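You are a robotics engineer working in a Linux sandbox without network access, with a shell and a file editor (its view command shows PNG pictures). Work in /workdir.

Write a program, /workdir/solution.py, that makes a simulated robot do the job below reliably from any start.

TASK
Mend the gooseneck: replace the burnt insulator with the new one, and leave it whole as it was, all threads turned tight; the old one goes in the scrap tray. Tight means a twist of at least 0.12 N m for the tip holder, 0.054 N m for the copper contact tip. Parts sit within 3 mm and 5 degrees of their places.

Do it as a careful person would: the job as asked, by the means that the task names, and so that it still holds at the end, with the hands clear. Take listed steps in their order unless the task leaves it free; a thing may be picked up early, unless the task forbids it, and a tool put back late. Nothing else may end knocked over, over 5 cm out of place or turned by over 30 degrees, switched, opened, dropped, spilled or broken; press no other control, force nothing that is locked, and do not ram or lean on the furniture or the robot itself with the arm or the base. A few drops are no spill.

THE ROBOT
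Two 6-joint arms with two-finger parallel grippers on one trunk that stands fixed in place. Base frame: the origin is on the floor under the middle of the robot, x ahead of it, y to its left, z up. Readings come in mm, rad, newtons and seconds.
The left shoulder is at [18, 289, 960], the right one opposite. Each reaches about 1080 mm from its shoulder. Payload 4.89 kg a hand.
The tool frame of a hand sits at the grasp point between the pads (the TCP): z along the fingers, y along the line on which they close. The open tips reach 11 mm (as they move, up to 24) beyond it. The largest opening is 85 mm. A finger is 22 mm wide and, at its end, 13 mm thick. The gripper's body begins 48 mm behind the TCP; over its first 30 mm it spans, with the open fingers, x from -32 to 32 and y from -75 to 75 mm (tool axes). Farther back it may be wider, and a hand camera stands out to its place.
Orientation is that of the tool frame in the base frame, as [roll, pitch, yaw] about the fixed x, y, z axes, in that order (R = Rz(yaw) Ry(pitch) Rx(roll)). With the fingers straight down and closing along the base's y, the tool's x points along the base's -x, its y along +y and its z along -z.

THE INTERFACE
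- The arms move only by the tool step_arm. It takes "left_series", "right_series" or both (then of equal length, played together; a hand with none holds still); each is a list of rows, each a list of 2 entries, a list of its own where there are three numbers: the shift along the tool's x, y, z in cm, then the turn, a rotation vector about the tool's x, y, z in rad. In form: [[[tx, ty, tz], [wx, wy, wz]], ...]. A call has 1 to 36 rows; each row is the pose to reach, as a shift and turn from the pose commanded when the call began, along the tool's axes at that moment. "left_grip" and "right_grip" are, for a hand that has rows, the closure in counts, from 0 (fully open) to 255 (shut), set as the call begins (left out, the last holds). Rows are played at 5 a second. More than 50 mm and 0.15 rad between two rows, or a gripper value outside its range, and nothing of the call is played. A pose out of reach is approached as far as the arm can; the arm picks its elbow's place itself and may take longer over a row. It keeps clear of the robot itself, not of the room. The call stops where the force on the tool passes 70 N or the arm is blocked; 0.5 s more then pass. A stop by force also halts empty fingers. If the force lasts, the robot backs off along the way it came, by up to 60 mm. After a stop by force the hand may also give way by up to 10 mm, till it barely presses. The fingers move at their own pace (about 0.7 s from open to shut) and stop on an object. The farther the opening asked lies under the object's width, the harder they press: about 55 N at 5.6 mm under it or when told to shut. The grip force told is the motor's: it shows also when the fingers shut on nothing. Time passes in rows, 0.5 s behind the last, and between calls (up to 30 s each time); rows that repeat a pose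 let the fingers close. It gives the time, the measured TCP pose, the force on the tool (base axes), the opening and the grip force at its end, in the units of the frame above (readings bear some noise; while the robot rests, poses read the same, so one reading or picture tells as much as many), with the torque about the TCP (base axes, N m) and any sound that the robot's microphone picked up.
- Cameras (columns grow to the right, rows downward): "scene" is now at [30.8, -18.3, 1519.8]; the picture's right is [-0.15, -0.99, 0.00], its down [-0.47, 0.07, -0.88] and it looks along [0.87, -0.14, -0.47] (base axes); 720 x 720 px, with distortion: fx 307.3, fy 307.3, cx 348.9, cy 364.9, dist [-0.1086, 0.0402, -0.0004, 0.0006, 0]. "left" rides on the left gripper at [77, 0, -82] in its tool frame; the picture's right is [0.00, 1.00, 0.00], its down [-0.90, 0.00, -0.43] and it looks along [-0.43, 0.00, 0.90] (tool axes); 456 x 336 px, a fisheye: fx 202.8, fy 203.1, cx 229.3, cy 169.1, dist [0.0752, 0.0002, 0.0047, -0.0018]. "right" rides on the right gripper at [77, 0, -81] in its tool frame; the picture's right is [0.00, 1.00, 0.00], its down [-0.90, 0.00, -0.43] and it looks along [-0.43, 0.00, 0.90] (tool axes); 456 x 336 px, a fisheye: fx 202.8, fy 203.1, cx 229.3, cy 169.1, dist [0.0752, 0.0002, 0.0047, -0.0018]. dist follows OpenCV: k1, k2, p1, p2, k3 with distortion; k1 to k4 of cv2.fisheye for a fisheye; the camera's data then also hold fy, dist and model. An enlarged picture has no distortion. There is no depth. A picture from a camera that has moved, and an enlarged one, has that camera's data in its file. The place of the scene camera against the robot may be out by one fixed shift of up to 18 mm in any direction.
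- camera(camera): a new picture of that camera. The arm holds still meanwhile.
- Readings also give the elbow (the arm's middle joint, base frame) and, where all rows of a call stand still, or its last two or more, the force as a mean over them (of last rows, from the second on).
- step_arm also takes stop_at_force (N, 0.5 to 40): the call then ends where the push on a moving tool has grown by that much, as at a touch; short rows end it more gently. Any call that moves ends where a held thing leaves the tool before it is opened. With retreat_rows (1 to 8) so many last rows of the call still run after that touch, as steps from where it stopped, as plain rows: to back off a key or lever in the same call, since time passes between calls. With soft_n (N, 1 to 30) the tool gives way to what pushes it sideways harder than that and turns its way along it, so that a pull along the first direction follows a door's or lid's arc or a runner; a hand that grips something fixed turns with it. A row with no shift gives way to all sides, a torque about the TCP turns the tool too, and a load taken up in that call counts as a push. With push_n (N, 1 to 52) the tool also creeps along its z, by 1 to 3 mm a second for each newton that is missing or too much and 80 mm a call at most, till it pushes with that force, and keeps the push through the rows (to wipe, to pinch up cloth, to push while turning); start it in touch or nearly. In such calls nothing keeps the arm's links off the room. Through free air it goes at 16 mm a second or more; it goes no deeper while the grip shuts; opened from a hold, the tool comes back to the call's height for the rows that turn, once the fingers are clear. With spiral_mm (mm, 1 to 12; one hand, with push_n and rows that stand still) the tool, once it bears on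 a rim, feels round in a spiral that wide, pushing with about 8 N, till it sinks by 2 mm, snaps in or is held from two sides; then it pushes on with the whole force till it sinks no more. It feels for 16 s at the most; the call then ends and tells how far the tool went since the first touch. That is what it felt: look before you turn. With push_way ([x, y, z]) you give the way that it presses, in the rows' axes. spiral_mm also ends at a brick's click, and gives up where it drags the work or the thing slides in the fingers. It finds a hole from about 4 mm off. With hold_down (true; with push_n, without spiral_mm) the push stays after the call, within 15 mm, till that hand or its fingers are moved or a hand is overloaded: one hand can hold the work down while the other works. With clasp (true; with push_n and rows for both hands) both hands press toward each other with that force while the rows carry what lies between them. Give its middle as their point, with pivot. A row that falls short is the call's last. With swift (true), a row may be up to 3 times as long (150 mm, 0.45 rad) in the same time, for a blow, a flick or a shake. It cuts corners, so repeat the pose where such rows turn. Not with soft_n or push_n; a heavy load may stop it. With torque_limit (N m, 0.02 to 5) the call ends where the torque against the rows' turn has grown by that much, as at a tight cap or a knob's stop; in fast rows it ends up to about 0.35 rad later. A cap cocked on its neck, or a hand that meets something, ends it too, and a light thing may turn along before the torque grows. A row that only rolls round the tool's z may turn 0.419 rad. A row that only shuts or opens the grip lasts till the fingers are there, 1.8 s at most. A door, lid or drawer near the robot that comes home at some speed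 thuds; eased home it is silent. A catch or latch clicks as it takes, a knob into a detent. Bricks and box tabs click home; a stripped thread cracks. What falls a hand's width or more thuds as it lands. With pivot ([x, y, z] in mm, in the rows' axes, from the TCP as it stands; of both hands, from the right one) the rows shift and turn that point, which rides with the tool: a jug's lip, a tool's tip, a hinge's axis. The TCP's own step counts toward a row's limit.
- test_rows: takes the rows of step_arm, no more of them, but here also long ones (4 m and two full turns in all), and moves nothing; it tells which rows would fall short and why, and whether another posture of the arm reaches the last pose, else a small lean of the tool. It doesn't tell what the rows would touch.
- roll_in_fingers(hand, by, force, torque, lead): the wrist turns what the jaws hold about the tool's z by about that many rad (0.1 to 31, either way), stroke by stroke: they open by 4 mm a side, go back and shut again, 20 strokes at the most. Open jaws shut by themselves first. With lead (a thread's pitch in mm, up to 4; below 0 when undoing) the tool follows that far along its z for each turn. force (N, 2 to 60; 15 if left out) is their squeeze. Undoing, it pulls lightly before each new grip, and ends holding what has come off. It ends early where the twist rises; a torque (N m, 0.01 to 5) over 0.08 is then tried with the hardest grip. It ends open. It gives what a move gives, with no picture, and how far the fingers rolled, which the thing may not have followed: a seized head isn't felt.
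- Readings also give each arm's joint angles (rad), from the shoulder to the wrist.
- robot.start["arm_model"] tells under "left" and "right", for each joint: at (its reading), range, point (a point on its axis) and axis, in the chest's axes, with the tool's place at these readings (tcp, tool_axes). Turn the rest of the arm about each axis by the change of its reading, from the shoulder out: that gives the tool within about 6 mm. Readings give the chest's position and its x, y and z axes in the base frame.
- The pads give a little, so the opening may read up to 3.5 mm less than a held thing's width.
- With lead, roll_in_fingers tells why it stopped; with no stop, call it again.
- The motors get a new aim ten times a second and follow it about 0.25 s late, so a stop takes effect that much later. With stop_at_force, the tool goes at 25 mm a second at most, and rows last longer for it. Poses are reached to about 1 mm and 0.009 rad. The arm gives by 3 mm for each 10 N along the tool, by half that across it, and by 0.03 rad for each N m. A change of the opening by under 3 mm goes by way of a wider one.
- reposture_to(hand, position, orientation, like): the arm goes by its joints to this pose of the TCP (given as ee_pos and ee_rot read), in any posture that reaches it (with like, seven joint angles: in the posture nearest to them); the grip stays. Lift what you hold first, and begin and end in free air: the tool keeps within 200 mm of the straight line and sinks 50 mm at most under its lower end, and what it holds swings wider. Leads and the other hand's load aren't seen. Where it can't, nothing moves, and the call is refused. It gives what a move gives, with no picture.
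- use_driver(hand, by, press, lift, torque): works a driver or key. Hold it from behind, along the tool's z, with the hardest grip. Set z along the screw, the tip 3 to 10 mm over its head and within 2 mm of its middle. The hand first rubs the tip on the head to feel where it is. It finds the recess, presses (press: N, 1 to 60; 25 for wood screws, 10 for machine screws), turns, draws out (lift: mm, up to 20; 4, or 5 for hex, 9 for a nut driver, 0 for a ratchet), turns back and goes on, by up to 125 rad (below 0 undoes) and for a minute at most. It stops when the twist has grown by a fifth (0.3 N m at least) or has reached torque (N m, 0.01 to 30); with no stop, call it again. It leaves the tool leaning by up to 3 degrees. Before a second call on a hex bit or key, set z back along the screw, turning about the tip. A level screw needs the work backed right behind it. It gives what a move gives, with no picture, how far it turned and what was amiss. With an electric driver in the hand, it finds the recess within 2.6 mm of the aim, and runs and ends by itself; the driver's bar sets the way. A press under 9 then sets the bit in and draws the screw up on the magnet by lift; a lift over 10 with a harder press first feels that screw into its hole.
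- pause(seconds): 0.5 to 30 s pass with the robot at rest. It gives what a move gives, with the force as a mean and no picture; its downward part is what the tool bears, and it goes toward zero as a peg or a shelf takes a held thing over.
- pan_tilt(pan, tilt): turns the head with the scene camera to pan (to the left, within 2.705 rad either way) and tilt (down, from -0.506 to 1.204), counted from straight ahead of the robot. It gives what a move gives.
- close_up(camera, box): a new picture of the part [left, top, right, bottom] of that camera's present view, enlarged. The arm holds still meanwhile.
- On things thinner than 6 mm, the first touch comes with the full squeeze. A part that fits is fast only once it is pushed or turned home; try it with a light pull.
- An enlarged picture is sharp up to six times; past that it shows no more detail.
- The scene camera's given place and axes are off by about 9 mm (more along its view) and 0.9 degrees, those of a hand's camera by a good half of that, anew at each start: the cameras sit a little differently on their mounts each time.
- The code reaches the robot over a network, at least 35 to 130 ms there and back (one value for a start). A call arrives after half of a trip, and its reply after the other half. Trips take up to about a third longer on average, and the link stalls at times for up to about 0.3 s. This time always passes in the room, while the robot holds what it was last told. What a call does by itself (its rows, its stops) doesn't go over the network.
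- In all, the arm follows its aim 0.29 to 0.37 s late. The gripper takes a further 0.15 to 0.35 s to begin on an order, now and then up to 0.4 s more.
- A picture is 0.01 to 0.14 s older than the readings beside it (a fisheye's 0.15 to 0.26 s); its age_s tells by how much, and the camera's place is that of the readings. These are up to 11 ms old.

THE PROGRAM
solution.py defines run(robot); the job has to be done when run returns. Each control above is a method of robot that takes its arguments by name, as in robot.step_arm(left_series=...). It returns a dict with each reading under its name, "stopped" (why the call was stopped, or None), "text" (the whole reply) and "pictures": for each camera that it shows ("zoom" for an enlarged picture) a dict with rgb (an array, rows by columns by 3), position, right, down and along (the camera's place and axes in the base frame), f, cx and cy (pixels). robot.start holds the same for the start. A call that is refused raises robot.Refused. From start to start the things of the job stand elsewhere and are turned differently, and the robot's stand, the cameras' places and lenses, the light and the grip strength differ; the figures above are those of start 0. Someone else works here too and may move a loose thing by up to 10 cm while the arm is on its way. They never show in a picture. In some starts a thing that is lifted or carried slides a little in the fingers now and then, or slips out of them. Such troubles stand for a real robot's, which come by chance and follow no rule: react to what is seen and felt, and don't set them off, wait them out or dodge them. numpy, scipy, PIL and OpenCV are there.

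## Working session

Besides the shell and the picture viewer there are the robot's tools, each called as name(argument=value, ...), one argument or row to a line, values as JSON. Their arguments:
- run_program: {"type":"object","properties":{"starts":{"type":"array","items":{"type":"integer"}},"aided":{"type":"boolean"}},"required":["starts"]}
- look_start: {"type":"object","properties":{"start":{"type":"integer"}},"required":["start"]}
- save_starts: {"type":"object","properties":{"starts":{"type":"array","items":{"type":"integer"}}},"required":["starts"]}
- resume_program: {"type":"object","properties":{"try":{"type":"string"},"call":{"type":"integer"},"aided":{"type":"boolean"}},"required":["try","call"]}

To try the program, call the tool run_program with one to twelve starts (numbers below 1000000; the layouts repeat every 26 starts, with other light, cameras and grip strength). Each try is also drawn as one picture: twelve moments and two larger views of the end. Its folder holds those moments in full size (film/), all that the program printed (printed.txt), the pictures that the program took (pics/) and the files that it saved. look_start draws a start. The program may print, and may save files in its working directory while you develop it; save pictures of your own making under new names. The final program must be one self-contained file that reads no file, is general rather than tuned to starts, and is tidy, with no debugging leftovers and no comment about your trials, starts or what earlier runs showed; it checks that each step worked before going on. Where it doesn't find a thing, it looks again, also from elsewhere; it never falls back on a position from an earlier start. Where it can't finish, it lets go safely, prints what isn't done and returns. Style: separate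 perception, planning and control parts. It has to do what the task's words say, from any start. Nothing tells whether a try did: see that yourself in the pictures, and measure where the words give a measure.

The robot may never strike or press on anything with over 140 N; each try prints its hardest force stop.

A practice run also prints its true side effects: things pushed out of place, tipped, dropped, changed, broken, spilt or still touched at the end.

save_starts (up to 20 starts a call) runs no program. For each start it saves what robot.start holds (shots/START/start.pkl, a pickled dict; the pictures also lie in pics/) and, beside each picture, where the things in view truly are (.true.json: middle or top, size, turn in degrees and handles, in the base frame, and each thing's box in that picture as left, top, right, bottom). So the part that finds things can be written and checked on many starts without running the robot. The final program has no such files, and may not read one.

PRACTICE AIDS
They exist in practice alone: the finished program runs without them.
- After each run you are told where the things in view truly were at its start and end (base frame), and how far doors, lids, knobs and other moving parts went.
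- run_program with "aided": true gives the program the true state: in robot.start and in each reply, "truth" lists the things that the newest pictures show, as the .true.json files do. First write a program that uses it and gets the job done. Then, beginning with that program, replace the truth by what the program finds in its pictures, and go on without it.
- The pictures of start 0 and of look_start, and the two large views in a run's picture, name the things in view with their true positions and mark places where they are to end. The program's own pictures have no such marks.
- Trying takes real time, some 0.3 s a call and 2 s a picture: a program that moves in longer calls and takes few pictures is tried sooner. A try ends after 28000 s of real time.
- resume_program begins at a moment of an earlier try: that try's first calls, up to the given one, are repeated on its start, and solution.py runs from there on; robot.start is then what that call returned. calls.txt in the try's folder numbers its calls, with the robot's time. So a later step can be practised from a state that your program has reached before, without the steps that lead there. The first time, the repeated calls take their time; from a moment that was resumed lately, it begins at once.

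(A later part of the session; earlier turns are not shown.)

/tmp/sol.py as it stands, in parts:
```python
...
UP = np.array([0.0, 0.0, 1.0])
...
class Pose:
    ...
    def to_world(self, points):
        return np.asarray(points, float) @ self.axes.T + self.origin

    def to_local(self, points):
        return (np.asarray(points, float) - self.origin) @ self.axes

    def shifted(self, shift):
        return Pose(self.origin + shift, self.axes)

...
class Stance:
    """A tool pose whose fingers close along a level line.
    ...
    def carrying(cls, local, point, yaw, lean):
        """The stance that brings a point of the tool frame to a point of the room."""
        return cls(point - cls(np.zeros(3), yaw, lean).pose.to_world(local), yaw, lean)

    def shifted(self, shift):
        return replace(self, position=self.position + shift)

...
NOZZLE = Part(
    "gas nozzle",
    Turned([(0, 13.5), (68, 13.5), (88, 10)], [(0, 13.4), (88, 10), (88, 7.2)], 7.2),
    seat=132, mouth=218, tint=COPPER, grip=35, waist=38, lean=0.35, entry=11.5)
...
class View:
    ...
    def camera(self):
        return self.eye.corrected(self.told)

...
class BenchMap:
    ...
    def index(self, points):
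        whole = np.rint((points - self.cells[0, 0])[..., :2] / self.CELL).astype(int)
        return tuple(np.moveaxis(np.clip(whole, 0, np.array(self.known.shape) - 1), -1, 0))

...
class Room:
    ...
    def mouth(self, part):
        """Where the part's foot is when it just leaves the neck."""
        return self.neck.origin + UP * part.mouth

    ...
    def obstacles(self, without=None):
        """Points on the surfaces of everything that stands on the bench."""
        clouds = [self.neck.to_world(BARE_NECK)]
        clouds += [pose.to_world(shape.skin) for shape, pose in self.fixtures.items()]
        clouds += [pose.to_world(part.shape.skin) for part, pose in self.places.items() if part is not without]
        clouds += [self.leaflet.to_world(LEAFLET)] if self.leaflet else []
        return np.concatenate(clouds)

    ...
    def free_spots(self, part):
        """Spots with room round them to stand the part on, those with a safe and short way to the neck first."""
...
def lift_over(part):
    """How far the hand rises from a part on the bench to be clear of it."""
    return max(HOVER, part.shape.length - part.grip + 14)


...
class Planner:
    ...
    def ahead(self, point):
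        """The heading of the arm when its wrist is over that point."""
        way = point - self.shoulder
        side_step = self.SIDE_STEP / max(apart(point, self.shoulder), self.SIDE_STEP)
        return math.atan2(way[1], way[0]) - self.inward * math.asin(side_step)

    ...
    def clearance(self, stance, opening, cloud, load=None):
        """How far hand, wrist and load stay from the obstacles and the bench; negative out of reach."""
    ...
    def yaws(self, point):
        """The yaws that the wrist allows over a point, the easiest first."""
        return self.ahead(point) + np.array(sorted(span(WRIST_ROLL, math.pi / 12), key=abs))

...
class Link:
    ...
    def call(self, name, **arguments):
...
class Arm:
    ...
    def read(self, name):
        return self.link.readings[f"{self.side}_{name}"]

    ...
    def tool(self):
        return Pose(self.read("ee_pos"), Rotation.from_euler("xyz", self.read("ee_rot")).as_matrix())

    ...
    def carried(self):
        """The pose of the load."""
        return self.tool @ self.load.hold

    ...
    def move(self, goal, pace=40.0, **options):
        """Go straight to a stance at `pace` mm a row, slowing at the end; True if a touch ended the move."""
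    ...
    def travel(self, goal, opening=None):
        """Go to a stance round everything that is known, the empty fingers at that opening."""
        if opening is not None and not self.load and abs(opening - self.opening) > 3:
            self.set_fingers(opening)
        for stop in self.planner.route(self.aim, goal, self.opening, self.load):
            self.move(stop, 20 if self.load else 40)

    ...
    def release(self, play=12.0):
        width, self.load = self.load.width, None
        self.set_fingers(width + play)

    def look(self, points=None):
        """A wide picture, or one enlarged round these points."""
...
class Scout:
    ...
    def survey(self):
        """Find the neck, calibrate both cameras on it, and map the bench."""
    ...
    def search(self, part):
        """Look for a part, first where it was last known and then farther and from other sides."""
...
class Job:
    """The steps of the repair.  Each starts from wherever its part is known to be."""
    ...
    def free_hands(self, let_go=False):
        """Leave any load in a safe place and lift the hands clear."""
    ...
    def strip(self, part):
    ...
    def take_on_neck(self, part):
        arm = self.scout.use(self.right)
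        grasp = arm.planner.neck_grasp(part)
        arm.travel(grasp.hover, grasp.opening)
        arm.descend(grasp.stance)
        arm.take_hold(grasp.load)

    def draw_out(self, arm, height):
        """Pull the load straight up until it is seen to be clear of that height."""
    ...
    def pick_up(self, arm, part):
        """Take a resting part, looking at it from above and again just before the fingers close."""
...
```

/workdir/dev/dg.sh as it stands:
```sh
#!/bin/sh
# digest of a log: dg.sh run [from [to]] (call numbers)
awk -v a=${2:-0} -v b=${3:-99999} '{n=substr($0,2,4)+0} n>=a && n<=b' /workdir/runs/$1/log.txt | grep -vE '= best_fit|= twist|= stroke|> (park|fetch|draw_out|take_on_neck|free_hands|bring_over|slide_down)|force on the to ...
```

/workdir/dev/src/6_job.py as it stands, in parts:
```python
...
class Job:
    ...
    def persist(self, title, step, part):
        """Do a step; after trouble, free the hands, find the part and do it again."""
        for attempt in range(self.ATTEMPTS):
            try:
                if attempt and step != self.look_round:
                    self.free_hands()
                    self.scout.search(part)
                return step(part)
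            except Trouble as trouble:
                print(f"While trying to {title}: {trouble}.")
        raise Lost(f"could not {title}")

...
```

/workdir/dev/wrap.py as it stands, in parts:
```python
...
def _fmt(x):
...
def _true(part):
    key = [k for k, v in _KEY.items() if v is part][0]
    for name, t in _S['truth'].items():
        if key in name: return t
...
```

```bash
cd /workdir/runs/032_start406; ls; ls film | head -20; grep -nE '^ *(820|821|879|880|906|907|935|936|937)\b' calls.txt | cut -c1-600; cat printed.txt | tail -22; cd /workdir/runs; for r in 02[5-9]* 030* 031* ; do c=$(grep -c 'slipped out' $r/printed.txt 2>/dev/null); [ "$c" != 0 ] && echo $r $c $(grep 'slipped out' $r/printed.txt | sed 's/While trying to //; s/: it.*//' | tr '\n' ';'); done
```

```text
calls.txt
film
film.png
log.txt
pics
pics.pkl
printed.txt
solution.py
00_0s.png
01_73s.png
02_121s.png
03_202s.png
04_308s.png
05_485s.png
06_665s.png
07_960s.png
08_1125s.png
09_1400s.png
10_1652s.png
11_1989s.png
820:820 1586.0 s close_up
821:821 1589.9 s step_arm
879:879 1721.0 s close_up
880:880 1726.1 s step_arm
906:906 1799.6 s close_up
907:907 1806.4 s step_arm
935:935 1880.8 s close_up
936:936 1887.7 s step_arm
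937:937 1891.3 s step_arm
While trying to take off the gas nozzle: it slipped out of the fingers.
While trying to take off the contact tip: it slipped out of the fingers.
The tip holder took a twist of 0.25 N m; it needs 0.12 N m.
While trying to fit the contact tip: it slipped out of the fingers.
The contact tip took a twist of -0.04 N m; it needs 0.054 N m.
The contact tip took a twist of -0.06 N m; it needs 0.054 N m.
The contact tip took a twist of 0.13 N m; it needs 0.054 N m.
While trying to fit the gas nozzle: it slipped out of the fingers.
While trying to fit the gas nozzle: it slipped out of the fingers.
While trying to fit the gas nozzle: it slipped out of the fingers.
While trying to fit the gas nozzle: it slipped out of the fingers.
While trying to fit the gas nozzle: it slipped out of the fingers.
While trying to fit the gas nozzle: it slipped out of the fingers.
While trying to fit the gas nozzle: it slipped out of the fingers.
Stopped: could not fit the gas nozzle. Not done: fit the gas nozzle; scrap the burnt insulator.
025_start113 1 fit the gas diffuser;
025_start117 1 fit the steel sleeve;
027_start126 1 take off the burnt insulator;
027_start132 1 fit the gas diffuser;
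031_start313 2 take off the gas diffuser;take off the steel sleeve;
031_start318 2 fit the green ring;fit the steel sleeve;
031_start319 1 fit the gas diffuser;
031_start323 1 take off the green ring;
```

```bash
cd /workdir/dev; grep -E 'INJECT|TROUBLE' ../runs/032_start406/log.txt | cut -c1-110; cat > /workdir/solution.py <<'E'
import numpy as np, math
from scipy.spatial.transform import Rotation as R
np.set_printoptions(precision=2, suppress=True)
def run(robot):
    def show(tag):
        r = robot.camera(camera='right')
        M = R.from_euler('xyz', r['right_ee_rot']).as_matrix(); p = np.array(r['right_ee_pos'])
        t = [t for t in r.get('truth', []) if 'nozzle' in t['name']]
        print(tag, 't', r['t'], 'open', r['right_opening'], r['right_gripper_force'], 'F', r['right_force'], 'T', r['right_torque'], [(M.T @ (np.array(x['centre']) - p), x['tilt']) for x in t], 'j', r['right_joint angles'])
        return M
    M = show('start')
    for k in range(3):
        robot.pause(seconds=4); M = show('rest')
    for k in range(6):
        up = M.T @ [0, 0, 1.0]
        r = robot.step_arm(right_series=[[[0, 0, 0], (-0.13 * i * up).tolist()] for i in range(1, 5)])
        print(r['stopped']); M = show('roll')
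    for k in range(6):
        up = M.T @ [0, 0, 1.0]
        r = robot.step_arm(right_series=[[[0, 0, 0], (0.13 * i * up).tolist()] for i in range(1, 5)])
        print(r['stopped']); M = show('back')
E
```

```text
[  82  175.3]    INJECT drop gas nozzle P(-32.3,196.0,158.1 y-1.42 t0)
[  83  177.8]    TROUBLE it slipped out of the fingers | move S(707.5,219.0,846.3 y0.63 l0.35) 20 S(707.5,219.
[ 144  341.9]    INJECT drop contact tip P(-0.4,7.4,206.5 y-3.05 t0)
[ 145  346.9]    TROUBLE it slipped out of the fingers | move S(790.0,14.9,970.5 y0.01 l0.00) 20 S(790.0,14.9,
[ 593 1065.5]     INJECT drop contact tip P(-6.0,118.6,123.4 y0.93 t90)
[ 594 1067.3]     TROUBLE it slipped out of the fingers | move S(749.0,60.7,810.9 y2.56 l0.01) 20 S(749.0,60.7
[ 758 1399.6]     INJECT drop gas nozzle P(-67.8,178.3,63.8 y-0.36 t90)
[ 759 1401.0]     TROUBLE it slipped out of the fingers | move S(696.9,123.7,812.6 y1.83 l-0.65) 20 S(696.9,12
[ 788 1493.8]     INJECT drop gas nozzle P(-70.7,191.2,70.6 y-1.01 t78)
[ 789 1497.4]     TROUBLE it slipped out of the fingers | move S(804.9,199.5,833.9 y3.16 l-1.12) 20 S(804.9,19
[ 821 1589.9]     TROUBLE it slipped out of the fingers | move S(804.9,199.5,833.9 y3.16 l-1.12) 20 S(804.9,19
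[ 880 1726.1]     TROUBLE it slipped out of the fingers | move S(700.0,14.6,833.9 y-0.81 l0.35) 20 S(700.9,14.
[ 907 1806.4]     TROUBLE it slipped out of the fingers | move S(680.2,89.9,839.8 y-1.35 l0.42) 20 S(684.3,72.
[ 937 1891.3]     TROUBLE it slipped out of the fingers | move S(680.2,89.9,839.8 y3.16 l-1.12) 20 S(680.2,89.
[ 967 1969.8]     INJECT drop gas nozzle P(-93.0,140.7,73.3 y-2.97 t82)
[ 968 1974.8]     TROUBLE it slipped out of the fingers | move S(790.2,89.9,839.8 y3.16 l-1.12) 20 S(771.1,90.
```

resume_program(
  try="032_start406",
  call=879,
  aided=true,
)

```text
start 406: the program crashed; ended at 1716 s after 1 calls; force stops 5, the hardest at 113 N; side effects: none; picture: runs/033_start406/film.png
truly, at the start (base frame, mm): new insulator middle [657.0, -121.0, 747.0], turned -121.0 degrees; long nozzle middle [790.0, -40.0, 916.0], turned -90.0 degrees; burnt insulator middle [790.0, -40.0, 865.0], turned -90.0 degrees; neck scrap top [790.0, 310.0, 744.0], turned -90.0 degrees
truly, at the end (base frame, mm): new insulator middle [657.0, -121.0, 747.0], turned -121.0 degrees; steel sleeve middle [790.0, -40.0, 888.0], turned 178.0 degrees; gas diffuser middle [737.0, 68.0, 747.0], turned -82.0 degrees; tip holder middle [741.0, 143.0, 756.0], turned -23.0 degrees; copper contact tip middle [823.0, -55.0, 754.0], turned 87.0 degrees; long nozzle middle [757.0, 215.0, 769.0], turned -53.0 degrees; burnt insulator middle [790.0, -41.0, 865.0], turned -133.0 degrees; neck scrap top [791.0, 314.0, 744.0], turned -91.0 degrees; scrap tray middle [791.0, 314.0, 756.0], turned -91.0 degrees; leaflet middle [1003.0, -68.0, 873.0], turned -94.0 degrees
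Traceback (most recent call last):
  File "solution.py", line 11, in run
    M = show('start')
  File "solution.py", line 7, in show
    M = R.from_euler('xyz', r['right_ee_rot']).as_matrix(); p = np.array(r['right_ee_pos'])
                            ~^^^^^^^^^^^^^^^^
KeyError: 'right_ee_rot'
```

```bash
cd /workdir/dev; sed -i 's#^_VERBOSE = False; _DROPS = .*#_VERBOSE = False; _DROPS = 0#' wrap.py; cat > x4.py <<'E'
def _rel(arm, tag):
    arm.look(arm.carried.to_world(NOZZLE.shape.skin)) if arm.load else arm.look()
    t = _true(NOZZLE); print(tag, _fmt(arm.aim), 'open', arm.opening, arm.read('gripper_force'), 'rel', arm.tool.to_local(t['centre']), t['tilt'], 'age', _S['t'] - t['t'])
def _experiment(self):
    arm, room = self.right, self.room
    self.scout.survey(); self.take_on_neck(NOZZLE); self.draw_out(arm, room.mouth(NOZZLE)[2])
    spot = room.free_spots(NOZZLE)[0]; yaw = arm.planner.ahead(spot)
    st = Stance.carrying(arm.load.hold.to_world(NOZZLE.shape.middle), spot + UP * 32, yaw, -0.9)
    arm.travel(st.shifted(UP * 40)); arm.move(st, 6, stop_at_force=3); room.places[NOZZLE] = arm.carried; arm.release(30); arm.move(arm.aim.shifted(UP * 80))
    for trial in range(4):
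        self.scout.search(NOZZLE)
        try:
            self.pick_up(arm, NOZZLE); print('hold', _fmt(arm.load)); _rel(arm, 'picked')
            a = arm.planner.ahead(arm.aim.position); base = arm.aim
            for k in range(2):
                arm.link.call('pause', seconds=4); _rel(arm, 'rest')
            for y in (-2.5, -1, 1, 2.5, -2.5, 2.5, -2.5):
                arm.move(replace(base, yaw=a + y), 20); _rel(arm, 'roll')
            arm.move(base, 20); _rel(arm, 'back')
            arm.move(base.shifted(-UP * (lift_over(NOZZLE) - 3)), 6, stop_at_force=3); room.places[NOZZLE] = arm.carried; arm.release(20); arm.move(base)
        except Trouble as e:
            print('TROUBLE', e, _fmt(arm.aim)); self.free_hands()
Job.run = _experiment
E
cat src/*.py wrap.py x4.py > /workdir/solution.py
```

```text
(no output)
```

run_program(
  starts=[406,404],
  aided=true,
)

```text
start 406: the program ran to its end; ended at 147 s after 67 calls; force stops 0; side effects: neck nozzle is still touched; picture: runs/034_start406/film.png
truly, at the start (base frame, mm): new insulator middle [657.0, -121.0, 747.0], turned -121.0 degrees; long nozzle middle [790.0, -40.0, 916.0], turned -90.0 degrees; burnt insulator middle [790.0, -40.0, 865.0], turned -90.0 degrees; neck scrap top [790.0, 310.0, 744.0], turned -90.0 degrees
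truly, at the end (base frame, mm): new insulator middle [657.0, -121.0, 747.0], turned -121.0 degrees; green seal ring middle [790.0, -40.0, 876.0], turned -90.0 degrees; steel sleeve middle [790.0, -40.0, 888.0], turned -90.0 degrees; gas diffuser middle [790.0, -40.0, 913.0], turned -90.0 degrees; tip holder middle [790.0, -40.0, 912.0], turned -90.0 degrees; copper contact tip middle [790.0, -40.0, 940.0], turned -90.0 degrees; long nozzle middle [791.0, -40.0, 1013.0], turned -90.0 degrees; burnt insulator middle [790.0, -40.0, 865.0], turned -90.0 degrees; neck scrap top [790.0, 310.0, 744.0], turned -90.0 degrees; leaflet middle [1003.0, -68.0, 873.0], turned -94.0 degrees; tip block middle [810.0, -270.0, 746.0], turned -90.0 degrees
Traceback (most recent call last):
  File "solution.py", line 2048, in run
    try: job.run()
         ~~~~~~~^^
  File "solution.py", line 2061, in _experiment
    arm.travel(st.shifted(UP * 40)); arm.move(st, 6, stop_at_force=3); room.places[NOZZLE] = arm.carried; arm.release(30); arm.move(arm.aim.shifted(UP * 80))
    ~~~~~~~~~~^^^^^^^^^^^^^^^^^^^^^
  File "solution.py", line 2004, in g
    try: r = f(*a, **k)
             ~^^^^^^^^^
  File "solution.py", line 1344, in travel
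    for stop in self.planner.route(self.aim, goal, self.opening, self.load):
                ~~~~~~~~~~~~~~~~~~^^^^^^^^^^^^^^^^^^^^^^^^^^^^^^^^^^^^^^^^^
  File "solution.py", line 2004, in g
    try: r = f(*a, **k)
             ~^^^^^^^^^
  File "solution.py", line 1129, in route
    raise Trouble("there is no clear way for the arm")
<run_path>.Trouble: there is no clear way for the arm

start 404: the program ran to its end; ended at 149 s after 68 calls; force stops 0; side effects: neck nozzle is still touched; picture: runs/034_start404/film.png
truly, at the start (base frame, mm): new insulator middle [773.0, -101.0, 747.0], turned -100.0 degrees; long nozzle middle [790.0, -140.0, 916.0], turned -90.0 degrees; burnt insulator middle [790.0, -140.0, 865.0], turned -90.0 degrees; neck scrap top [790.0, 210.0, 744.0], turned -90.0 degrees
truly, at the end (base frame, mm): new insulator middle [773.0, -101.0, 747.0], turned -100.0 degrees; green seal ring middle [790.0, -140.0, 876.0], turned -90.0 degrees; steel sleeve middle [790.0, -140.0, 888.0], turned -90.0 degrees; gas diffuser middle [790.0, -140.0, 913.0], turned -90.0 degrees; tip holder middle [790.0, -140.0, 912.0], turned -90.0 degrees; copper contact tip middle [790.0, -140.0, 940.0], turned -90.0 degrees; long nozzle middle [790.0, -140.0, 1013.0], turned -90.0 degrees; burnt insulator middle [790.0, -140.0, 865.0], turned -90.0 degrees; neck scrap top [790.0, 210.0, 744.0], turned -90.0 degrees; leaflet middle [1052.0, -220.0, 873.0], turned -77.0 degrees; tip block middle [810.0, -370.0, 746.0], turned -90.0 degrees; scrap tray middle [790.0, 210.0, 756.0], turned -90.0 degrees
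Traceback (most recent call last):
  File "solution.py", line 2048, in run
    try: job.run()
         ~~~~~~~^^
  File "solution.py", line 2061, in _experiment
    arm.travel(st.shifted(UP * 40)); arm.move(st, 6, stop_at_force=3); room.places[NOZZLE] = arm.carried; arm.release(30); arm.move(arm.aim.shifted(UP * 80))
    ~~~~~~~~~~^^^^^^^^^^^^^^^^^^^^^
  File "solution.py", line 2004, in g
    try: r = f(*a, **k)
             ~^^^^^^^^^
  File "solution.py", line 1344, in travel
    for stop in self.planner.route(self.aim, goal, self.opening, self.load):
                ~~~~~~~~~~~~~~~~~~^^^^^^^^^^^^^^^^^^^^^^^^^^^^^^^^^^^^^^^^^
  File "solution.py", line 2004, in g
    try: r = f(*a, **k)
             ~^^^^^^^^^
  File "solution.py", line 1129, in route
    raise Trouble("there is no clear way for the arm")
<run_path>.Trouble: there is no clear way for the arm
```

```bash
cd /workdir/dev; python - <<'E'
s=open('x4.py').read()
s=s.replace("""    st = Stance.carrying(arm.load.hold.to_world(NOZZLE.shape.middle), spot + UP * 32, yaw, -0.9)
""","""    sts = [Stance.carrying(arm.load.hold.to_world(NOZZLE.shape.middle), spot + UP * 30, y, -0.85) for y in arm.planner.yaws(spot)]
    st = max(sts, key=lambda s: min(arm.planner.clearance(s.shifted(UP * h), 50, room.obstacles(NOZZLE)) for h in (0, 80)))
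""")
open('x4.py','w').write(s)
E
cat src/*.py wrap.py x4.py > /workdir/solution.py
```

```text
(no output)
```

run_program(
  starts=[406,404],
  aided=true,
)

```text
start 406: the program ran to its end; ended at 453 s after 139 calls; force stops 0; side effects: none; picture: runs/035_start406/film.png
truly, at the start (base frame, mm): new insulator middle [657.0, -121.0, 747.0], turned -121.0 degrees; long nozzle middle [790.0, -40.0, 916.0], turned -90.0 degrees; burnt insulator middle [790.0, -40.0, 865.0], turned -90.0 degrees; neck scrap top [790.0, 310.0, 744.0], turned -90.0 degrees
truly, at the end (base frame, mm): new insulator middle [657.0, -121.0, 747.0], turned -121.0 degrees; long nozzle middle [736.0, 207.0, 753.0], turned 157.0 degrees; burnt insulator middle [790.0, -40.0, 865.0], turned -90.0 degrees; neck scrap top [794.0, 319.0, 744.0], turned -93.0 degrees; scrap tray middle [794.0, 319.0, 756.0], turned -93.0 degrees; leaflet middle [1003.0, -68.0, 873.0], turned -94.0 degrees; tip block middle [810.0, -270.0, 746.0], turned -90.0 degrees
TROUBLE the arm fell short of its goal S(715.0,149.7,865.8 y1.12 l0.43)
TROUBLE the arm fell short of its goal S(709.0,141.3,871.3 y1.06 l0.41)
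TROUBLE the arm fell short of its goal S(698.2,137.3,885.8 y1.06 l0.41)
TROUBLE the arm fell short of its goal S(701.5,119.3,869.5 y0.98 l0.24)

start 404: the program ran to its end; ended at 450 s after 138 calls; force stops 0; side effects: none; picture: runs/035_start404/film.png
truly, at the start (base frame, mm): new insulator middle [773.0, -101.0, 747.0], turned -100.0 degrees; long nozzle middle [790.0, -140.0, 916.0], turned -90.0 degrees; burnt insulator middle [790.0, -140.0, 865.0], turned -90.0 degrees; neck scrap top [790.0, 210.0, 744.0], turned -90.0 degrees
truly, at the end (base frame, mm): new insulator middle [773.0, -101.0, 747.0], turned -100.0 degrees; long nozzle middle [757.0, 87.0, 753.0], turned -29.0 degrees; burnt insulator middle [790.0, -140.0, 865.0], turned -90.0 degrees; neck scrap top [792.0, 213.0, 744.0], turned -90.0 degrees; scrap tray middle [792.0, 213.0, 756.0], turned -90.0 degrees; leaflet middle [1052.0, -220.0, 873.0], turned -77.0 degrees; tip block middle [810.0, -370.0, 746.0], turned -90.0 degrees
TROUBLE the arm fell short of its goal S(725.5,27.2,872.1 y0.97 l0.37)
TROUBLE the arm fell short of its goal S(708.9,9.4,893.5 y0.89 l0.32)
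TROUBLE the arm fell short of its goal S(713.1,8.8,887.4 y0.91 l0.30)
TROUBLE the arm fell short of its goal S(709.8,6.4,890.8 y0.90 l0.29)
```

```bash
cd /workdir/dev; W=230 ./dg.sh 035_start406 66 110 | grep -v 'best_fit\|weakest' | head -40;  W=230 ./dg.sh 035_start404 66 110 | grep -v 'best_fit\|weakest' | head -30; cat ../runs/035_start406/calls.txt | sed -n 66,92p
```

```text
[ 66 145.3] = take_hold L(gas nozzle P(13.3,0.0,60.6 y-1.28 t160) ) open=25.8 gf=39.9 at P(782.5,-42.8,933.5 y-2.83 t160) 
[ 67 150.2] SOUND heard: pop
[ 69 151.2] = check_hold L(gas nozzle P(13.3,0.0,60.6 y-1.28 t160) ) open=25.8 err=[-0.2 0.1 -0.5] true=[790.0, -40.0, 1012.0] tilt=0 
[ 75 167.5] > search gas nozzle
[ 86 198.3] = _confirm left gas nozzle [736.4 207.1 753.2] -> True cpu43
[ 86 198.3] = search P(753.7,247.5,751.6 y1.23 t90) err=[ 0.7 -0. -1.5] true=[736.0, 207.0, 753.0] tilt=90 cpu56
[ 86 198.3] > pick_up right gas nozzle
[ 88 234.3] TROUBLE the arm fell short of its goal | move S(735.2,203.4,835.6 y1.17 l0.42) 40 S(715.0,149.7,865.8 y1.12 l0.43) open 44.8 0.1 F [2.2, -20.5, 4.2]
[ 91 237.6] > search gas nozzle
[ 103 272.6] = _confirm left gas nozzle [736.4 206.9 753.2] -> True cpu36
[ 103 272.6] = search P(753.8,247.7,751.7 y-2.90 t90) err=[ 0.8 0.1 -1.3] true=[736.0, 207.0, 753.0] tilt=90 cpu53
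[ 103 272.6] > pick_up right gas nozzle
[ 104 306.9] TROUBLE the arm fell short of its goal | move S(735.3,203.5,835.8 y1.17 l0.42) 40 S(709.0,141.3,871.3 y1.06 l0.41) open 44.8 0.0 F [3.6, -21.8, 6.9]
[ 107 310.3] > search gas nozzle
[ 66 145.8] = take_hold L(gas nozzle P(13.3,0.0,60.6 y-1.39 t160) ) open=26.9 gf=44.9 at P(782.1,-141.7,933.4 y-2.95 t160) 
[ 67 150.5] SOUND heard: pop
[ 69 151.6] = check_hold L(gas nozzle P(13.3,0.0,60.6 y-1.39 t160) ) open=26.9 err=[ 0.4 -0.2 -0.7] true=[790.0, -140.0, 1012.0] tilt=0 
[ 74 165.8] > search gas nozzle
[ 85 196.9] = _confirm left gas nozzle [757.6 87.8 753. ] -> True cpu43
[ 85 196.9] = search P(779.1,125.9,752.2 y-2.10 t89) err=[ 0.7 0.4 -0.2] true=[757.0, 87.0, 753.0] tilt=90 cpu56
[ 85 196.9] > pick_up right gas nozzle
[ 87 232.4] TROUBLE the arm fell short of its goal | move S(756.6,85.4,837.4 y1.06 l0.35) 40 S(725.5,27.2,872.1 y0.97 l0.37) open 45.0 0.0 F [-3.7, -21.2, -1.4]
[ 90 235.9] > search gas nozzle
[ 102 270.6] = _confirm left gas nozzle [757.8 87.8 753. ] -> True cpu37
[ 102 270.6] = search P(779.1,125.9,752.0 y-2.10 t89) err=[ 0.8 0.4 -0.5] true=[757.0, 87.0, 753.0] tilt=90 cpu53
[ 102 270.6] > pick_up right gas nozzle
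[ 103 304.3] TROUBLE the arm fell short of its goal | move S(756.7,85.4,837.2 y1.06 l0.35) 40 S(708.9,9.4,893.5 y0.89 l0.32) open 45.0 0.1 F [-9.4, -20.5, 4.9]
[ 106 307.8] > search gas nozzle
66 145.3 s step_arm
67 150.2 s step_arm
68 151.2 s pause
69 151.3 s close_up
70 154.0 s step_arm
71 158.8 s step_arm
72 162.9 s step_arm
73 164.4 s step_arm
74 165.8 s step_arm
75 167.5 s step_arm
76 172.5 s step_arm
77 175.8 s step_arm
78 176.9 s pause
79 176.9 s close_up
80 190.7 s step_arm
81 192.9 s step_arm
82 194.0 s pause
83 194.0 s close_up
84 197.3 s step_arm
85 198.3 s pause
86 198.4 s close_up
87 229.7 s step_arm
88 234.3 s step_arm
89 235.8 s pause
90 236.7 s step_arm
91 237.6 s step_arm
92 242.4 s step_arm
```

```bash
cd /workdir/dev; sed -i 's/self.pick_up(arm, NOZZLE); print/self.pick_up(self.scout.use(arm), NOZZLE); print/; s/for trial in range(4)/for trial in range(3)/' x4.py
cat src/*.py wrap.py x4.py > /workdir/solution.py
```

```text
(no output)
```

run_program(
  starts=[406,404],
  aided=true,
)

```text
start 406: the program ran to its end; ended at 386 s after 134 calls; force stops 0; side effects: neck nozzle is still touched; picture: runs/036_start406/film.png
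truly, at the start (base frame, mm): new insulator middle [657.0, -121.0, 747.0], turned -121.0 degrees; long nozzle middle [790.0, -40.0, 916.0], turned -90.0 degrees; burnt insulator middle [790.0, -40.0, 865.0], turned -90.0 degrees; neck scrap top [790.0, 310.0, 744.0], turned -90.0 degrees
truly, at the end (base frame, mm): new insulator middle [661.0, -120.0, 747.0], turned -121.0 degrees; steel sleeve middle [790.0, -40.0, 888.0], turned -90.0 degrees; gas diffuser middle [790.0, -40.0, 913.0], turned -90.0 degrees; tip holder middle [790.0, -40.0, 912.0], turned -90.0 degrees; copper contact tip middle [790.0, -40.0, 940.0], turned -90.0 degrees; long nozzle middle [715.0, 210.0, 820.0], turned 41.0 degrees; burnt insulator middle [790.0, -40.0, 865.0], turned -90.0 degrees; neck scrap top [792.0, 310.0, 744.0], turned -89.0 degrees; scrap tray middle [792.0, 310.0, 756.0], turned -89.0 degrees; leaflet middle [1003.0, -68.0, 873.0], turned -94.0 degrees
TROUBLE stopped in row 12 (right hand): the arm was blocked (forearm on something outside); the commanded pose is now the measured one S(710.8,221.7,790.6 y-1.86 l-1.06)
hold L(gas nozzle P(-46.9,0.0,39.3 y-0.00 t114) sq=False)
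picked S(707.9,222.0,835.9 y1.29 l0.42) open 27.3 39.4 rel [-5.9  0.3 20. ] 90 age 0.0
rest S(707.9,222.0,835.9 y1.29 l0.42) open 27.3 39.6 rel [-5.9  0.3 20. ] 90 age 0.0
rest S(707.9,222.0,835.9 y1.29 l0.42) open 27.3 39.3 rel [-5.9  0.3 20. ] 90 age 0.0
TROUBLE the arm fell short of its goal S(706.9,221.4,836.2 y-0.85 l0.42)
arm, *arm.planner.parking(arm.load, taker.planner))
    ~~~~~~~~~~~~~^^^^^^^^^^^^^^^^^^^^^^^^^^^^^^^^^^^^^^^^^^^^^^^^^^^^
  File "solution.py", line 2004, in g
    try: r = f(*a, **k)
             ~^^^^^^^^^
  File "solution.py", line 1826, in set_down
    arm.travel(arm.load.resting(spot, yaw).shifted(UP * HOVER))
    ~~~~~~~~~~^^^^^^^^^^^^^^^^^^^^^^^^^^^^^^^^^^^^^^^^^^^^^^^^^
  File "solution.py", line 2004, in g
    try: r = f(*a, **k)
             ~^^^^^^^^^
  File "solution.py", line 1344, in travel
    for stop in self.planner.route(self.aim, goal, self.opening, self.load):
                ~~~~~~~~~~~~~~~~~~^^^^^^^^^^^^^^^^^^^^^^^^^^^^^^^^^^^^^^^^^
  File "solution.py", line 2004, in g
    try: r = f(*a, **k)
             ~^^^^^^^^^
  File "solution.py", line 1129, in route
    raise Trouble("there is no clear way for the arm")
<run_path>.Trouble: there is no clear way for the arm

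start 404: the program ran to its end; ended at 644 s after 245 calls; force stops 0; side effects: none; picture: runs/036_start404/film.png
truly, at the start (base frame, mm): new insulator middle [773.0, -101.0, 747.0], turned -100.0 degrees; long nozzle middle [790.0, -140.0, 916.0], turned -90.0 degrees; burnt insulator middle [790.0, -140.0, 865.0], turned -90.0 degrees; neck scrap top [790.0, 210.0, 744.0], turned -90.0 degrees
truly, at the end (base frame, mm): new insulator middle [773.0, -101.0, 747.0], turned -100.0 degrees; long nozzle middle [724.0, 109.0, 784.0], turned -46.0 degrees; burnt insulator middle [790.0, -140.0, 865.0], turned -90.0 degrees; neck scrap top [793.0, 215.0, 744.0], turned -91.0 degrees; scrap tray middle [793.0, 215.0, 756.0], turned -91.0 degrees
hold L(gas nozzle P(-36.7,0.0,35.1 y-0.00 t114) sq=False)
picked S(732.3,102.8,836.3 y1.18 l0.42) open 27.3 44.6 rel [ 4.   0.4 15.7] 90 age 0.0
rest S(732.3,102.8,836.3 y1.18 l0.42) open 27.3 44.1 rel [ 3.9  0.4 15.6] 90 age 0.0
rest S(732.3,102.8,836.3 y1.18 l0.42) open 27.3 45.3 rel [ 4.   0.4 15.7] 90 age 0.0
TROUBLE the arm fell short of its goal S(730.5,102.0,836.8 y-1.61 l0.41)
hold L(gas nozzle P(13.3,-0.0,60.6 y-2.60 t160) sq=True)
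picked S(717.9,105.7,868.1 y0.51 l0.35) open 27.0 45.1 rel [-2.3 -0.  19.5] 0 age 0.0
rest S(717.9,105.7,868.1 y0.51 l0.35) open 27.0 44.8 rel [-2.4 -0.  19.4] 0 age 0.0
rest S(717.9,105.7,868.1 y0.51 l0.35) open 27.0 45.1 rel [-2.3 -0.  19.5] 0 age 0.0
roll S(716.5,103.7,867.1 y-1.86 l0.34) open 27.0 44.8 rel [-1.7 -0.4 19.3] 0 age 0.0
roll S(717.9,105.7,868.1 y-0.49 l0.35) open 27.0 45.0 rel [-2.1 -0.4 18.9] 0 age 0.0
roll S(717.9,105.7,868.1 y1.51 l0.35) open 27.0 45.0 rel [-1.7  0.3 19.9] 0 age 0.0
roll S(717.9,105.7,868.1 y3.01 l0.35) open 27.0 45.1 rel [-1.6  0.1 19.8] 0 age 0.0
roll S(715.8,104.5,868.3 y-1.85 l0.35) open 27.0 44.3 rel [-1.4  0.2 19. ] 0 age 0.0
roll S(717.9,105.7,868.1 y3.01 l0.35) open 27.0 43.9 rel [-1.8 -0.3 20.1] 0 age 0.0
roll S(715.9,103.4,867.3 y-1.87 l0.34) open 27.0 44.8 rel [-1.5  0.3 19.8] 1 age 0.0
back S(717.9,105.7,868.1 y0.51 l0.35) open 27.0 44.8 rel [-1.  -0.2 20.1] 0 age 0.0
hold L(gas nozzle P(13.3,0.0,60.6 y-2.60 t160) sq=True)
picked S(717.4,106.4,868.0 y0.52 l0.35) open 26.8 44.1 rel [-1.9  0.4 18.2] 0 age 0.0
rest S(717.4,106.4,868.0 y0.52 l0.35) open 26.8 45.0 rel [-1.9  0.4 18.2] 0 age 0.0
rest S(717.4,106.4,868.0 y0.52 l0.35) open 26.8 45.0 rel [-1.9  0.4 18.2] 0 age 0.0
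roll S(715.7,104.9,867.7 y-1.85 l0.34) open 26.8 44.3 rel [-1.2  0.1 18.4] 1 age 0.0
roll S(717.4,106.4,868.0 y-0.48 l0.35) open 26.8 44.8 rel [-1.6 -0.2 18.9] 0 age 0.0
roll S(717.4,106.4,868.0 y1.52 l0.35) open 26.8 44.6 rel [-1.8  0.2 19. ] 0 age 0.0
roll S(717.4,106.4,868.0 y3.02 l0.35) open 26.8 44.4 rel [-1.3  0.7 18.8] 0 age 0.0
roll S(714.6,104.8,867.8 y-1.87 l0.34) open 26.8 44.7 rel [-1.  -0.6 19.2] 1 age 0.0
roll S(717.4,106.4,868.0 y3.02 l0.35) open 26.8 45.0 rel [-1.3  0.2 18.5] 1 age 0.0
roll S(715.5,104.5,867.4 y-1.87 l0.34) open 26.8 44.7 rel [-1.3  0.6 18.7] 1 age 0.0
back S(717.4,106.4,868.0 y0.52 l0.35) open 26.8 45.1 rel [-1.  -0.5 19.2] 0 age 0.0
```

```bash
cd /workdir/runs; grep -h 'take_hold L(contact tip' 031*/log.txt 032*/log.txt | sed -E 's/.*sq=(\w+)\).*open=([0-9.]+).*/\1 \2/' | awk '{printf "%s %.0f\n",$1,$2*2}' | sort | uniq -c | awk '{print $2,$3/2,$1}' | sort -k1,1 -k2,2n | tr '\n' ';'; echo; grep -h 'take_hold L(tip holder' 031*/log.txt 032*/log.txt | sed -E 's/.*sq=(\w+)\).*open=([0-9.]+).*/\1 \2/' | awk '{printf "%s %.0f\n",$1,$2*2}' | sort | uniq -c | awk '{print $2,$3/2,$1}' | sort -k1,1 -k2,2n | tr '\n' ';'; echo; cd ../dev; for s in 400 402; do grep -E 'contact tip|tighten' ../runs/032_start$s/log.txt | grep -E 'take_hold|tighten|INJECT' | cut -c1-170 | tail -14; echo; done; grep -E 'tip holder|tighten' ../runs/032_start405/log.txt | grep -E 'take_hold|tighten|INJECT' | cut -c1-170 | tail -16
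python - <<'E'
import pickle,glob,numpy as np
np.set_printoptions(precision=3,suppress=True)
s=pickle.load(open(sorted(glob.glob('/workdir/shots/*/start.pkl'))[0],'rb'))
m=s['arm_model']['right']
for k,v in m.items(): print(k, np.array(v))
print(s['right_elbow'], s['chest position'])
E
```

```text
False 11 5;False 11.5 5;False 14 1;False 14.5 9;True 12 10;True 12.5 72;True 13 2;True 14 3;True 14.5 15;
True 16.5 35;True 17 68;True 17.5 2;True 19.5 6;True 20 1;
[ 611 1131.9]    = take_hold L(contact tip P(5.7,0.0,38.8 y-3.05 t145) sq=False) -> None open=11.0 gf=42.7 at P(775.4,-157.2,764.8 y-0.16 t128) 
[ 643 1181.3]    = take_hold L(contact tip P(0.0,-0.0,33.0 y2.10 t180) sq=True) -> None open=14.3 gf=42.8 at P(859.8,-443.0,778.3 y2.94 t180) 
[ 665 1228.3]   = take_hold L(contact tip P(0.0,0.0,33.0 y0.88 t180) sq=True) -> None open=14.3 gf=42.9 at P(840.3,-190.7,957.8 y-0.68 t180) 
[ 669 1241.7]   = take_hold L(contact tip P(0.0,0.0,33.0 y0.89 t180) sq=True) -> None open=14.4 gf=42.3 at P(839.8,-190.4,956.8 y-0.69 t180) 
[ 673 1255.0]   = take_hold L(contact tip P(0.0,0.0,33.0 y0.89 t180) sq=True) -> None open=14.5 gf=42.3 at P(840.3,-190.6,955.8 y-0.68 t180) 
[ 677 1268.3]   = take_hold L(contact tip P(0.0,0.0,33.0 y0.89 t180) sq=True) -> None open=14.7 gf=43.3 at P(839.9,-190.4,954.6 y-0.68 t180) 
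[ 678 1273.6]   > tighten contact tip
[ 683 1279.3]   = tighten  -> False open=14.7 
[ 684 1280.3]   > tighten contact tip
[ 689 1286.1]   = tighten  -> False open=14.7 
[ 690 1287.2]   > tighten contact tip
[ 695 1292.9]   = tighten  -> False open=14.0 
[ 696 1294.4]   > tighten contact tip
[ 719 1320.9]   = tighten  -> True open=12.7 

[ 768 1381.5]   = tighten  -> True open=17.3 
[ 820 1458.4]    = take_hold L(contact tip P(15.0,0.0,19.6 y1.42 t90) sq=False) -> None open=14.5 gf=46.2 at P(746.5,-289.1,764.5 y-2.19 t180) 
[ 851 1513.1]    = take_hold L(contact tip P(-14.6,-0.0,28.3 y-0.07 t111) sq=False) -> None open=11.2 gf=45.9 at P(742.7,23.1,769.8 y2.48 t156) 
[ 882 1572.8]    = take_hold L(contact tip P(0.1,0.3,33.0 y-2.17 t178) sq=True) -> None open=14.5 gf=45.7 at P(749.5,18.3,772.9 y-2.74 t180) 
[ 904 1613.6]   = take_hold L(contact tip P(0.0,0.0,33.0 y1.02 t180) sq=True) -> None open=14.6 gf=45.7 at P(789.7,-89.6,957.6 y-0.55 t180) 
[ 909 1627.9]   = take_hold L(contact tip P(0.0,0.0,33.0 y1.02 t180) sq=True) -> None open=14.7 gf=45.7 at P(790.1,-89.9,956.9 y-0.55 t180) 
[ 916 1643.2]   = take_hold L(contact tip P(0.0,0.0,33.0 y1.02 t180) sq=True) -> None open=14.4 gf=46.0 at P(789.8,-89.6,955.4 y-0.55 t180) 
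[ 923 1658.8]   = take_hold L(contact tip P(0.0,0.0,33.0 y1.02 t180) sq=True) -> None open=14.3 gf=46.1 at P(789.5,-89.5,954.1 y-0.55 t180) 
[ 924 1664.0]   > tighten contact tip
[ 929 1669.4]   = tighten  -> False open=14.3 
[ 930 1670.3]   > tighten contact tip
[ 935 1675.7]   = tighten  -> False open=13.7 
[ 936 1677.1]   > tighten contact tip
[ 959 1701.5]   = tighten  -> True open=12.7 

[ 190  368.2]   = take_hold L(tip holder P(0.0,0.0,25.6 y2.63 t180) sq=True) -> None open=17.1 gf=44.4 at P(790.4,-89.9,923.8 y1.06 t180) 
[ 196  379.2]   = take_hold L(tip holder P(0.0,0.0,25.6 y2.63 t180) sq=True) -> None open=16.9 gf=43.6 at P(790.4,-89.8,924.5 y1.06 t180) 
[ 203  391.8]   = take_hold L(tip holder P(0.0,0.0,25.6 y2.63 t180) sq=True) -> None open=16.6 gf=44.0 at P(790.3,-89.8,925.5 y1.05 t180) 
[ 209  402.5]    INJECT drop tip holder P(1.6,67.3,194.8 y-2.63 t0)
[ 430  773.2]    = take_hold L(tip holder P(0.2,-0.0,26.7 y1.66 t176) sq=True) -> None open=19.7 gf=43.6 at P(790.7,-19.3,765.5 y1.65 t176) 
[ 456  808.8]    = take_hold L(tip holder P(0.0,-0.0,25.6 y1.64 t180) sq=True) -> None open=19.7 gf=43.9 at P(810.9,29.7,765.0 y-2.76 t180) 
[ 478  849.8]   = take_hold L(tip holder P(0.0,0.0,25.6 y1.02 t180) sq=True) -> None open=19.8 gf=43.5 at P(789.8,-90.3,925.5 y-0.56 t180) 
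[ 482  862.9]   = take_hold L(tip holder P(0.0,0.0,25.6 y1.02 t180) sq=True) -> None open=19.6 gf=43.6 at P(789.9,-90.1,924.2 y-0.55 t180) 
[ 486  875.6]   = take_hold L(tip holder P(0.0,0.0,25.6 y1.02 t180) sq=True) -> None open=19.6 gf=44.4 at P(790.4,-90.4,923.2 y-0.55 t180) 
[ 490  889.1]   = take_hold L(tip holder P(0.0,0.0,25.6 y1.02 t180) sq=True) -> None open=19.5 gf=43.9 at P(789.7,-90.0,922.0 y-0.55 t180) 
[ 491  894.6]   > tighten tip holder
[ 496  899.8]   = tighten  -> False open=18.6 
[ 497  900.6]   > tighten tip holder
[ 526  931.1]   = tighten  -> True open=18.6 
[ 697 1268.8]   > tighten contact tip
[ 720 1293.0]   = tighten  -> True open=12.5 
at [ 0.07  -0.094  0.     1.556  1.462  1.571  0.071]
range [[-2.967  2.967]
 [-1.658  1.955]
 [ 0.     0.   ]
 [ 0.035  2.862]
 [-1.152  4.765]
 [-2.967  2.967]
 [-3.054  3.054]]
point [[  60.  -420.     0. ]
 [  50.3 -282.3    0. ]
 [  50.3 -282.3    0. ]
 [  19.7 -415.8  423.1]
 [ 408.5 -388.5  465.7]
 [ 399.6 -261.8  465.7]
 [ 499.3 -254.8  365.7]]
axis [[ 0.     0.     1.   ]
 [-0.07   0.998  0.   ]
 [ 0.     0.     0.   ]
 [-0.07   0.998  0.   ]
 [ 0.07  -0.998  0.   ]
 [-0.998 -0.07   0.   ]
 [ 0.     0.    -1.   ]]
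slides [False False False False False False False]
tcp [ 499.3 -254.8  223.6]
tool_axes [[-1.  0.  0.]
 [ 0.  1.  0.]
 [ 0.  0. -1.]]
[22.3, -414.8, 1380.5] [0.0, 0.1, 960.0]grep: 031*/log.txt: No such file or directory
grep: 031*/log.txt: No such file or directory
```

```bash
cd /workdir/runs; python - <<'E'
import glob,re
for f in sorted(glob.glob('0[23]*/log.txt')):
    prev=None
    for l in open(f):
        m=re.search(r'= (take_hold|check_hold) .*?L\((.*?) (P\(.*?\))',l)
        if not m: continue
        if m[1]=='check_hold' and prev and m[3]!=prev and 'err=' in l: print(f[:12],l[1:5],m[2],prev,'->',m[3],l[l.index('err='):].strip()[:80])
        prev=m[3]
E
```

```text
020_start36/  131 contact tip P(0.0,0.0,33.0 y2.50 t180) -> P(-0.1,0.1,31.0 y1.58 t180) err=[ 0.5 -0.2  0.8] true=[839.0, -189.0, 957.0] tilt=0 age=0
021_start28/  133 contact tip P(0.0,0.0,33.0 y2.70 t180) -> P(0.2,-0.2,35.1 y2.57 t180) err=[ 1.1 -0.1 -1.1] true=[764.0, -299.0, 801.0] tilt=0 age=0
021_start30/   85 gas nozzle P(13.3,0.0,60.6 y-1.33 t160) -> P(18.7,0.1,75.3 y-1.32 t160) err=[ 0.5 -0.6 -0.8] true=[790.0, -90.0, 997.0] tilt=0 age=0
021_start33/  151 contact tip P(0.0,0.0,33.0 y2.56 t180) -> P(0.2,-0.4,35.0 y1.94 t180) err=[ 1.3 -0.2 -1.5] true=[814.0, -394.0, 803.0] tilt=0 age=0
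021_start38/  533 tip holder P(-0.0,0.0,25.6 y2.06 t180) -> P(0.2,-0.5,22.0 y2.06 t180) err=[ 0.1  0.2 -1.3] true=[791.0, -90.0, 935.0] tilt=1 age=0
021_start47/  137 contact tip P(0.0,0.0,33.0 y2.50 t180) -> P(-0.1,0.1,35.1 y1.59 t180) err=[-0.1 -0.1 -0. ] true=[816.0, -440.0, 800.0] tilt=0 age=0
022_start49/  259 green ring P(0.0,0.0,25.6 y-1.33 t180) -> P(-0.1,-0.4,23.0 y-1.33 t179) err=[-0.5 -0.7 -0.1] true=[800.0, -270.0, 790.0] tilt=1 age=0
022_start49/  428 tip holder P(-0.0,-0.0,25.6 y2.06 t180) -> P(-0.3,-0.2,31.9 y2.05 t179) err=[ 0.1 -0.5 -0.2] true=[728.0, -92.0, 795.0] tilt=2 age=0
022_start49/  445 tip holder P(-0.3,-0.2,31.9 y2.05 t179) -> P(-0.2,-0.2,34.1 y2.13 t179) err=[ 0.7  0.6 -0.5] true=[840.0, -91.0, 928.0] tilt=0 age=0
022_start52/  137 contact tip P(0.0,0.0,33.0 y2.55 t180) -> P(0.1,0.1,35.1 y2.60 t180) err=[ 0.  -0.2 -0.9] true=[909.0, -348.0, 779.0] tilt=0 age=0
022_start54/  137 contact tip P(0.0,0.0,33.0 y2.69 t180) -> P(0.0,0.1,35.2 y2.64 t180) err=[ 0.3 -0.3  0.2] true=[766.0, -257.0, 802.0] tilt=0 age=0
032_start400  917 gas nozzle P(14.2,-0.8,60.3 y2.36 t158) -> P(12.8,0.4,61.5 y2.43 t160) err=[-1.   0.1 -0.4] true=[840.0, -189.0, 1013.0] tilt=1 age=0
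032_start402  828 contact tip P(15.0,0.0,19.6 y1.42 t90) -> P(15.0,-0.2,17.2 y1.09 t89) err=[ 0.2 -0.5  1.2] true=[750.0, 18.0, 793.0] tilt=90 age=0
032_start402  854 contact tip P(-14.6,-0.0,28.3 y-0.07 t111) -> P(-14.1,-0.3,31.2 y-0.05 t114) err=[-1.1  1.5  1.1] true=[750.0, 17.0, 789.0] tilt=89 age=0
032_start403  644 contact tip P(3.2,0.0,39.2 y2.10 t148) -> P(2.6,-0.1,38.6 y2.14 t162) err=[-1.4  1.4  3.3] true=[720.0, -158.0, 790.0] tilt=91 age=0
032_start403  674 contact tip P(3.0,0.0,39.3 y-3.06 t149) -> P(3.7,-0.2,38.9 y-3.07 t158) err=[-1.   1.2  3.1] true=[745.0, -175.0, 790.0] tilt=92 age=0
032_start403  787 contact tip P(0.0,-0.0,33.0 y2.42 t180) -> P(0.4,0.0,38.1 y2.05 t179) err=[-1.5  0.2  1.5] true=[763.0, -173.0, 797.0] tilt=4 age=0
032_start403  920 contact tip P(-14.5,0.0,28.4 y-0.23 t111) -> P(-16.7,0.4,31.6 y-1.30 t114) err=[-1.4  0.6  0.3] true=[800.0, 65.0, 800.0] tilt=1 age=0
032_start406  628 contact tip P(1.6,0.0,40.1 y-3.04 t154) -> P(5.3,0.5,38.2 y3.07 t154) err=[-0.9  0.7  3.4] true=[752.0, 14.0, 791.0] tilt=89 age=0
032_start406  636 contact tip P(5.3,0.5,38.2 y3.07 t154) -> P(3.2,0.4,38.9 y2.21 t162) err=[-3.3  0.3  1.1] true=[814.0, -293.0, 803.0] tilt=1 age=0
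032_start407  588 new insulator P(-2.4,-0.0,29.6 y-0.72 t156) -> P(-2.2,-0.1,31.8 y-0.72 t156) err=[ 0.4 -0.7  0. ] true=[878.0, 41.0, 790.0] tilt=1 age=0
032_start408  970 contact tip P(-14.6,0.0,28.0 y-1.33 t111) -> P(-14.3,-0.6,30.0 y-1.28 t113) err=[-0.6  1.8  1.9] true=[764.0, -110.0, 801.0] tilt=4 age=0
032_start409  770 contact tip P(-14.0,0.0,29.5 y0.16 t112) -> P(-13.7,0.3,31.6 y0.14 t115) err=[-1.6 -1.4  0.7] true=[786.0, -192.0, 788.0] tilt=90 age=0
032_start410  358 new insulator P(-0.0,-0.0,25.8 y2.57 t180) -> P(-0.3,0.3,22.9 y2.57 t180) err=[-0.6  0.1  0.3] true=[791.0, -190.0, 924.0] tilt=0 age=0
032_start410  439 tip holder P(-0.0,-0.0,25.9 y-3.14 t180) -> P(-0.0,-0.2,19.2 y3.13 t180) err=[0.6 0.4 0.7] true=[765.0, -135.0, 950.0] tilt=1 age=0
032_start410  606 contact tip P(4.0,-0.0,39.6 y3.05 t146) -> P(8.4,-0.0,36.8 y3.07 t159) err=[ 0.  -1.7  6.9] true=[680.0, -292.0, 792.0] tilt=90 age=0
```

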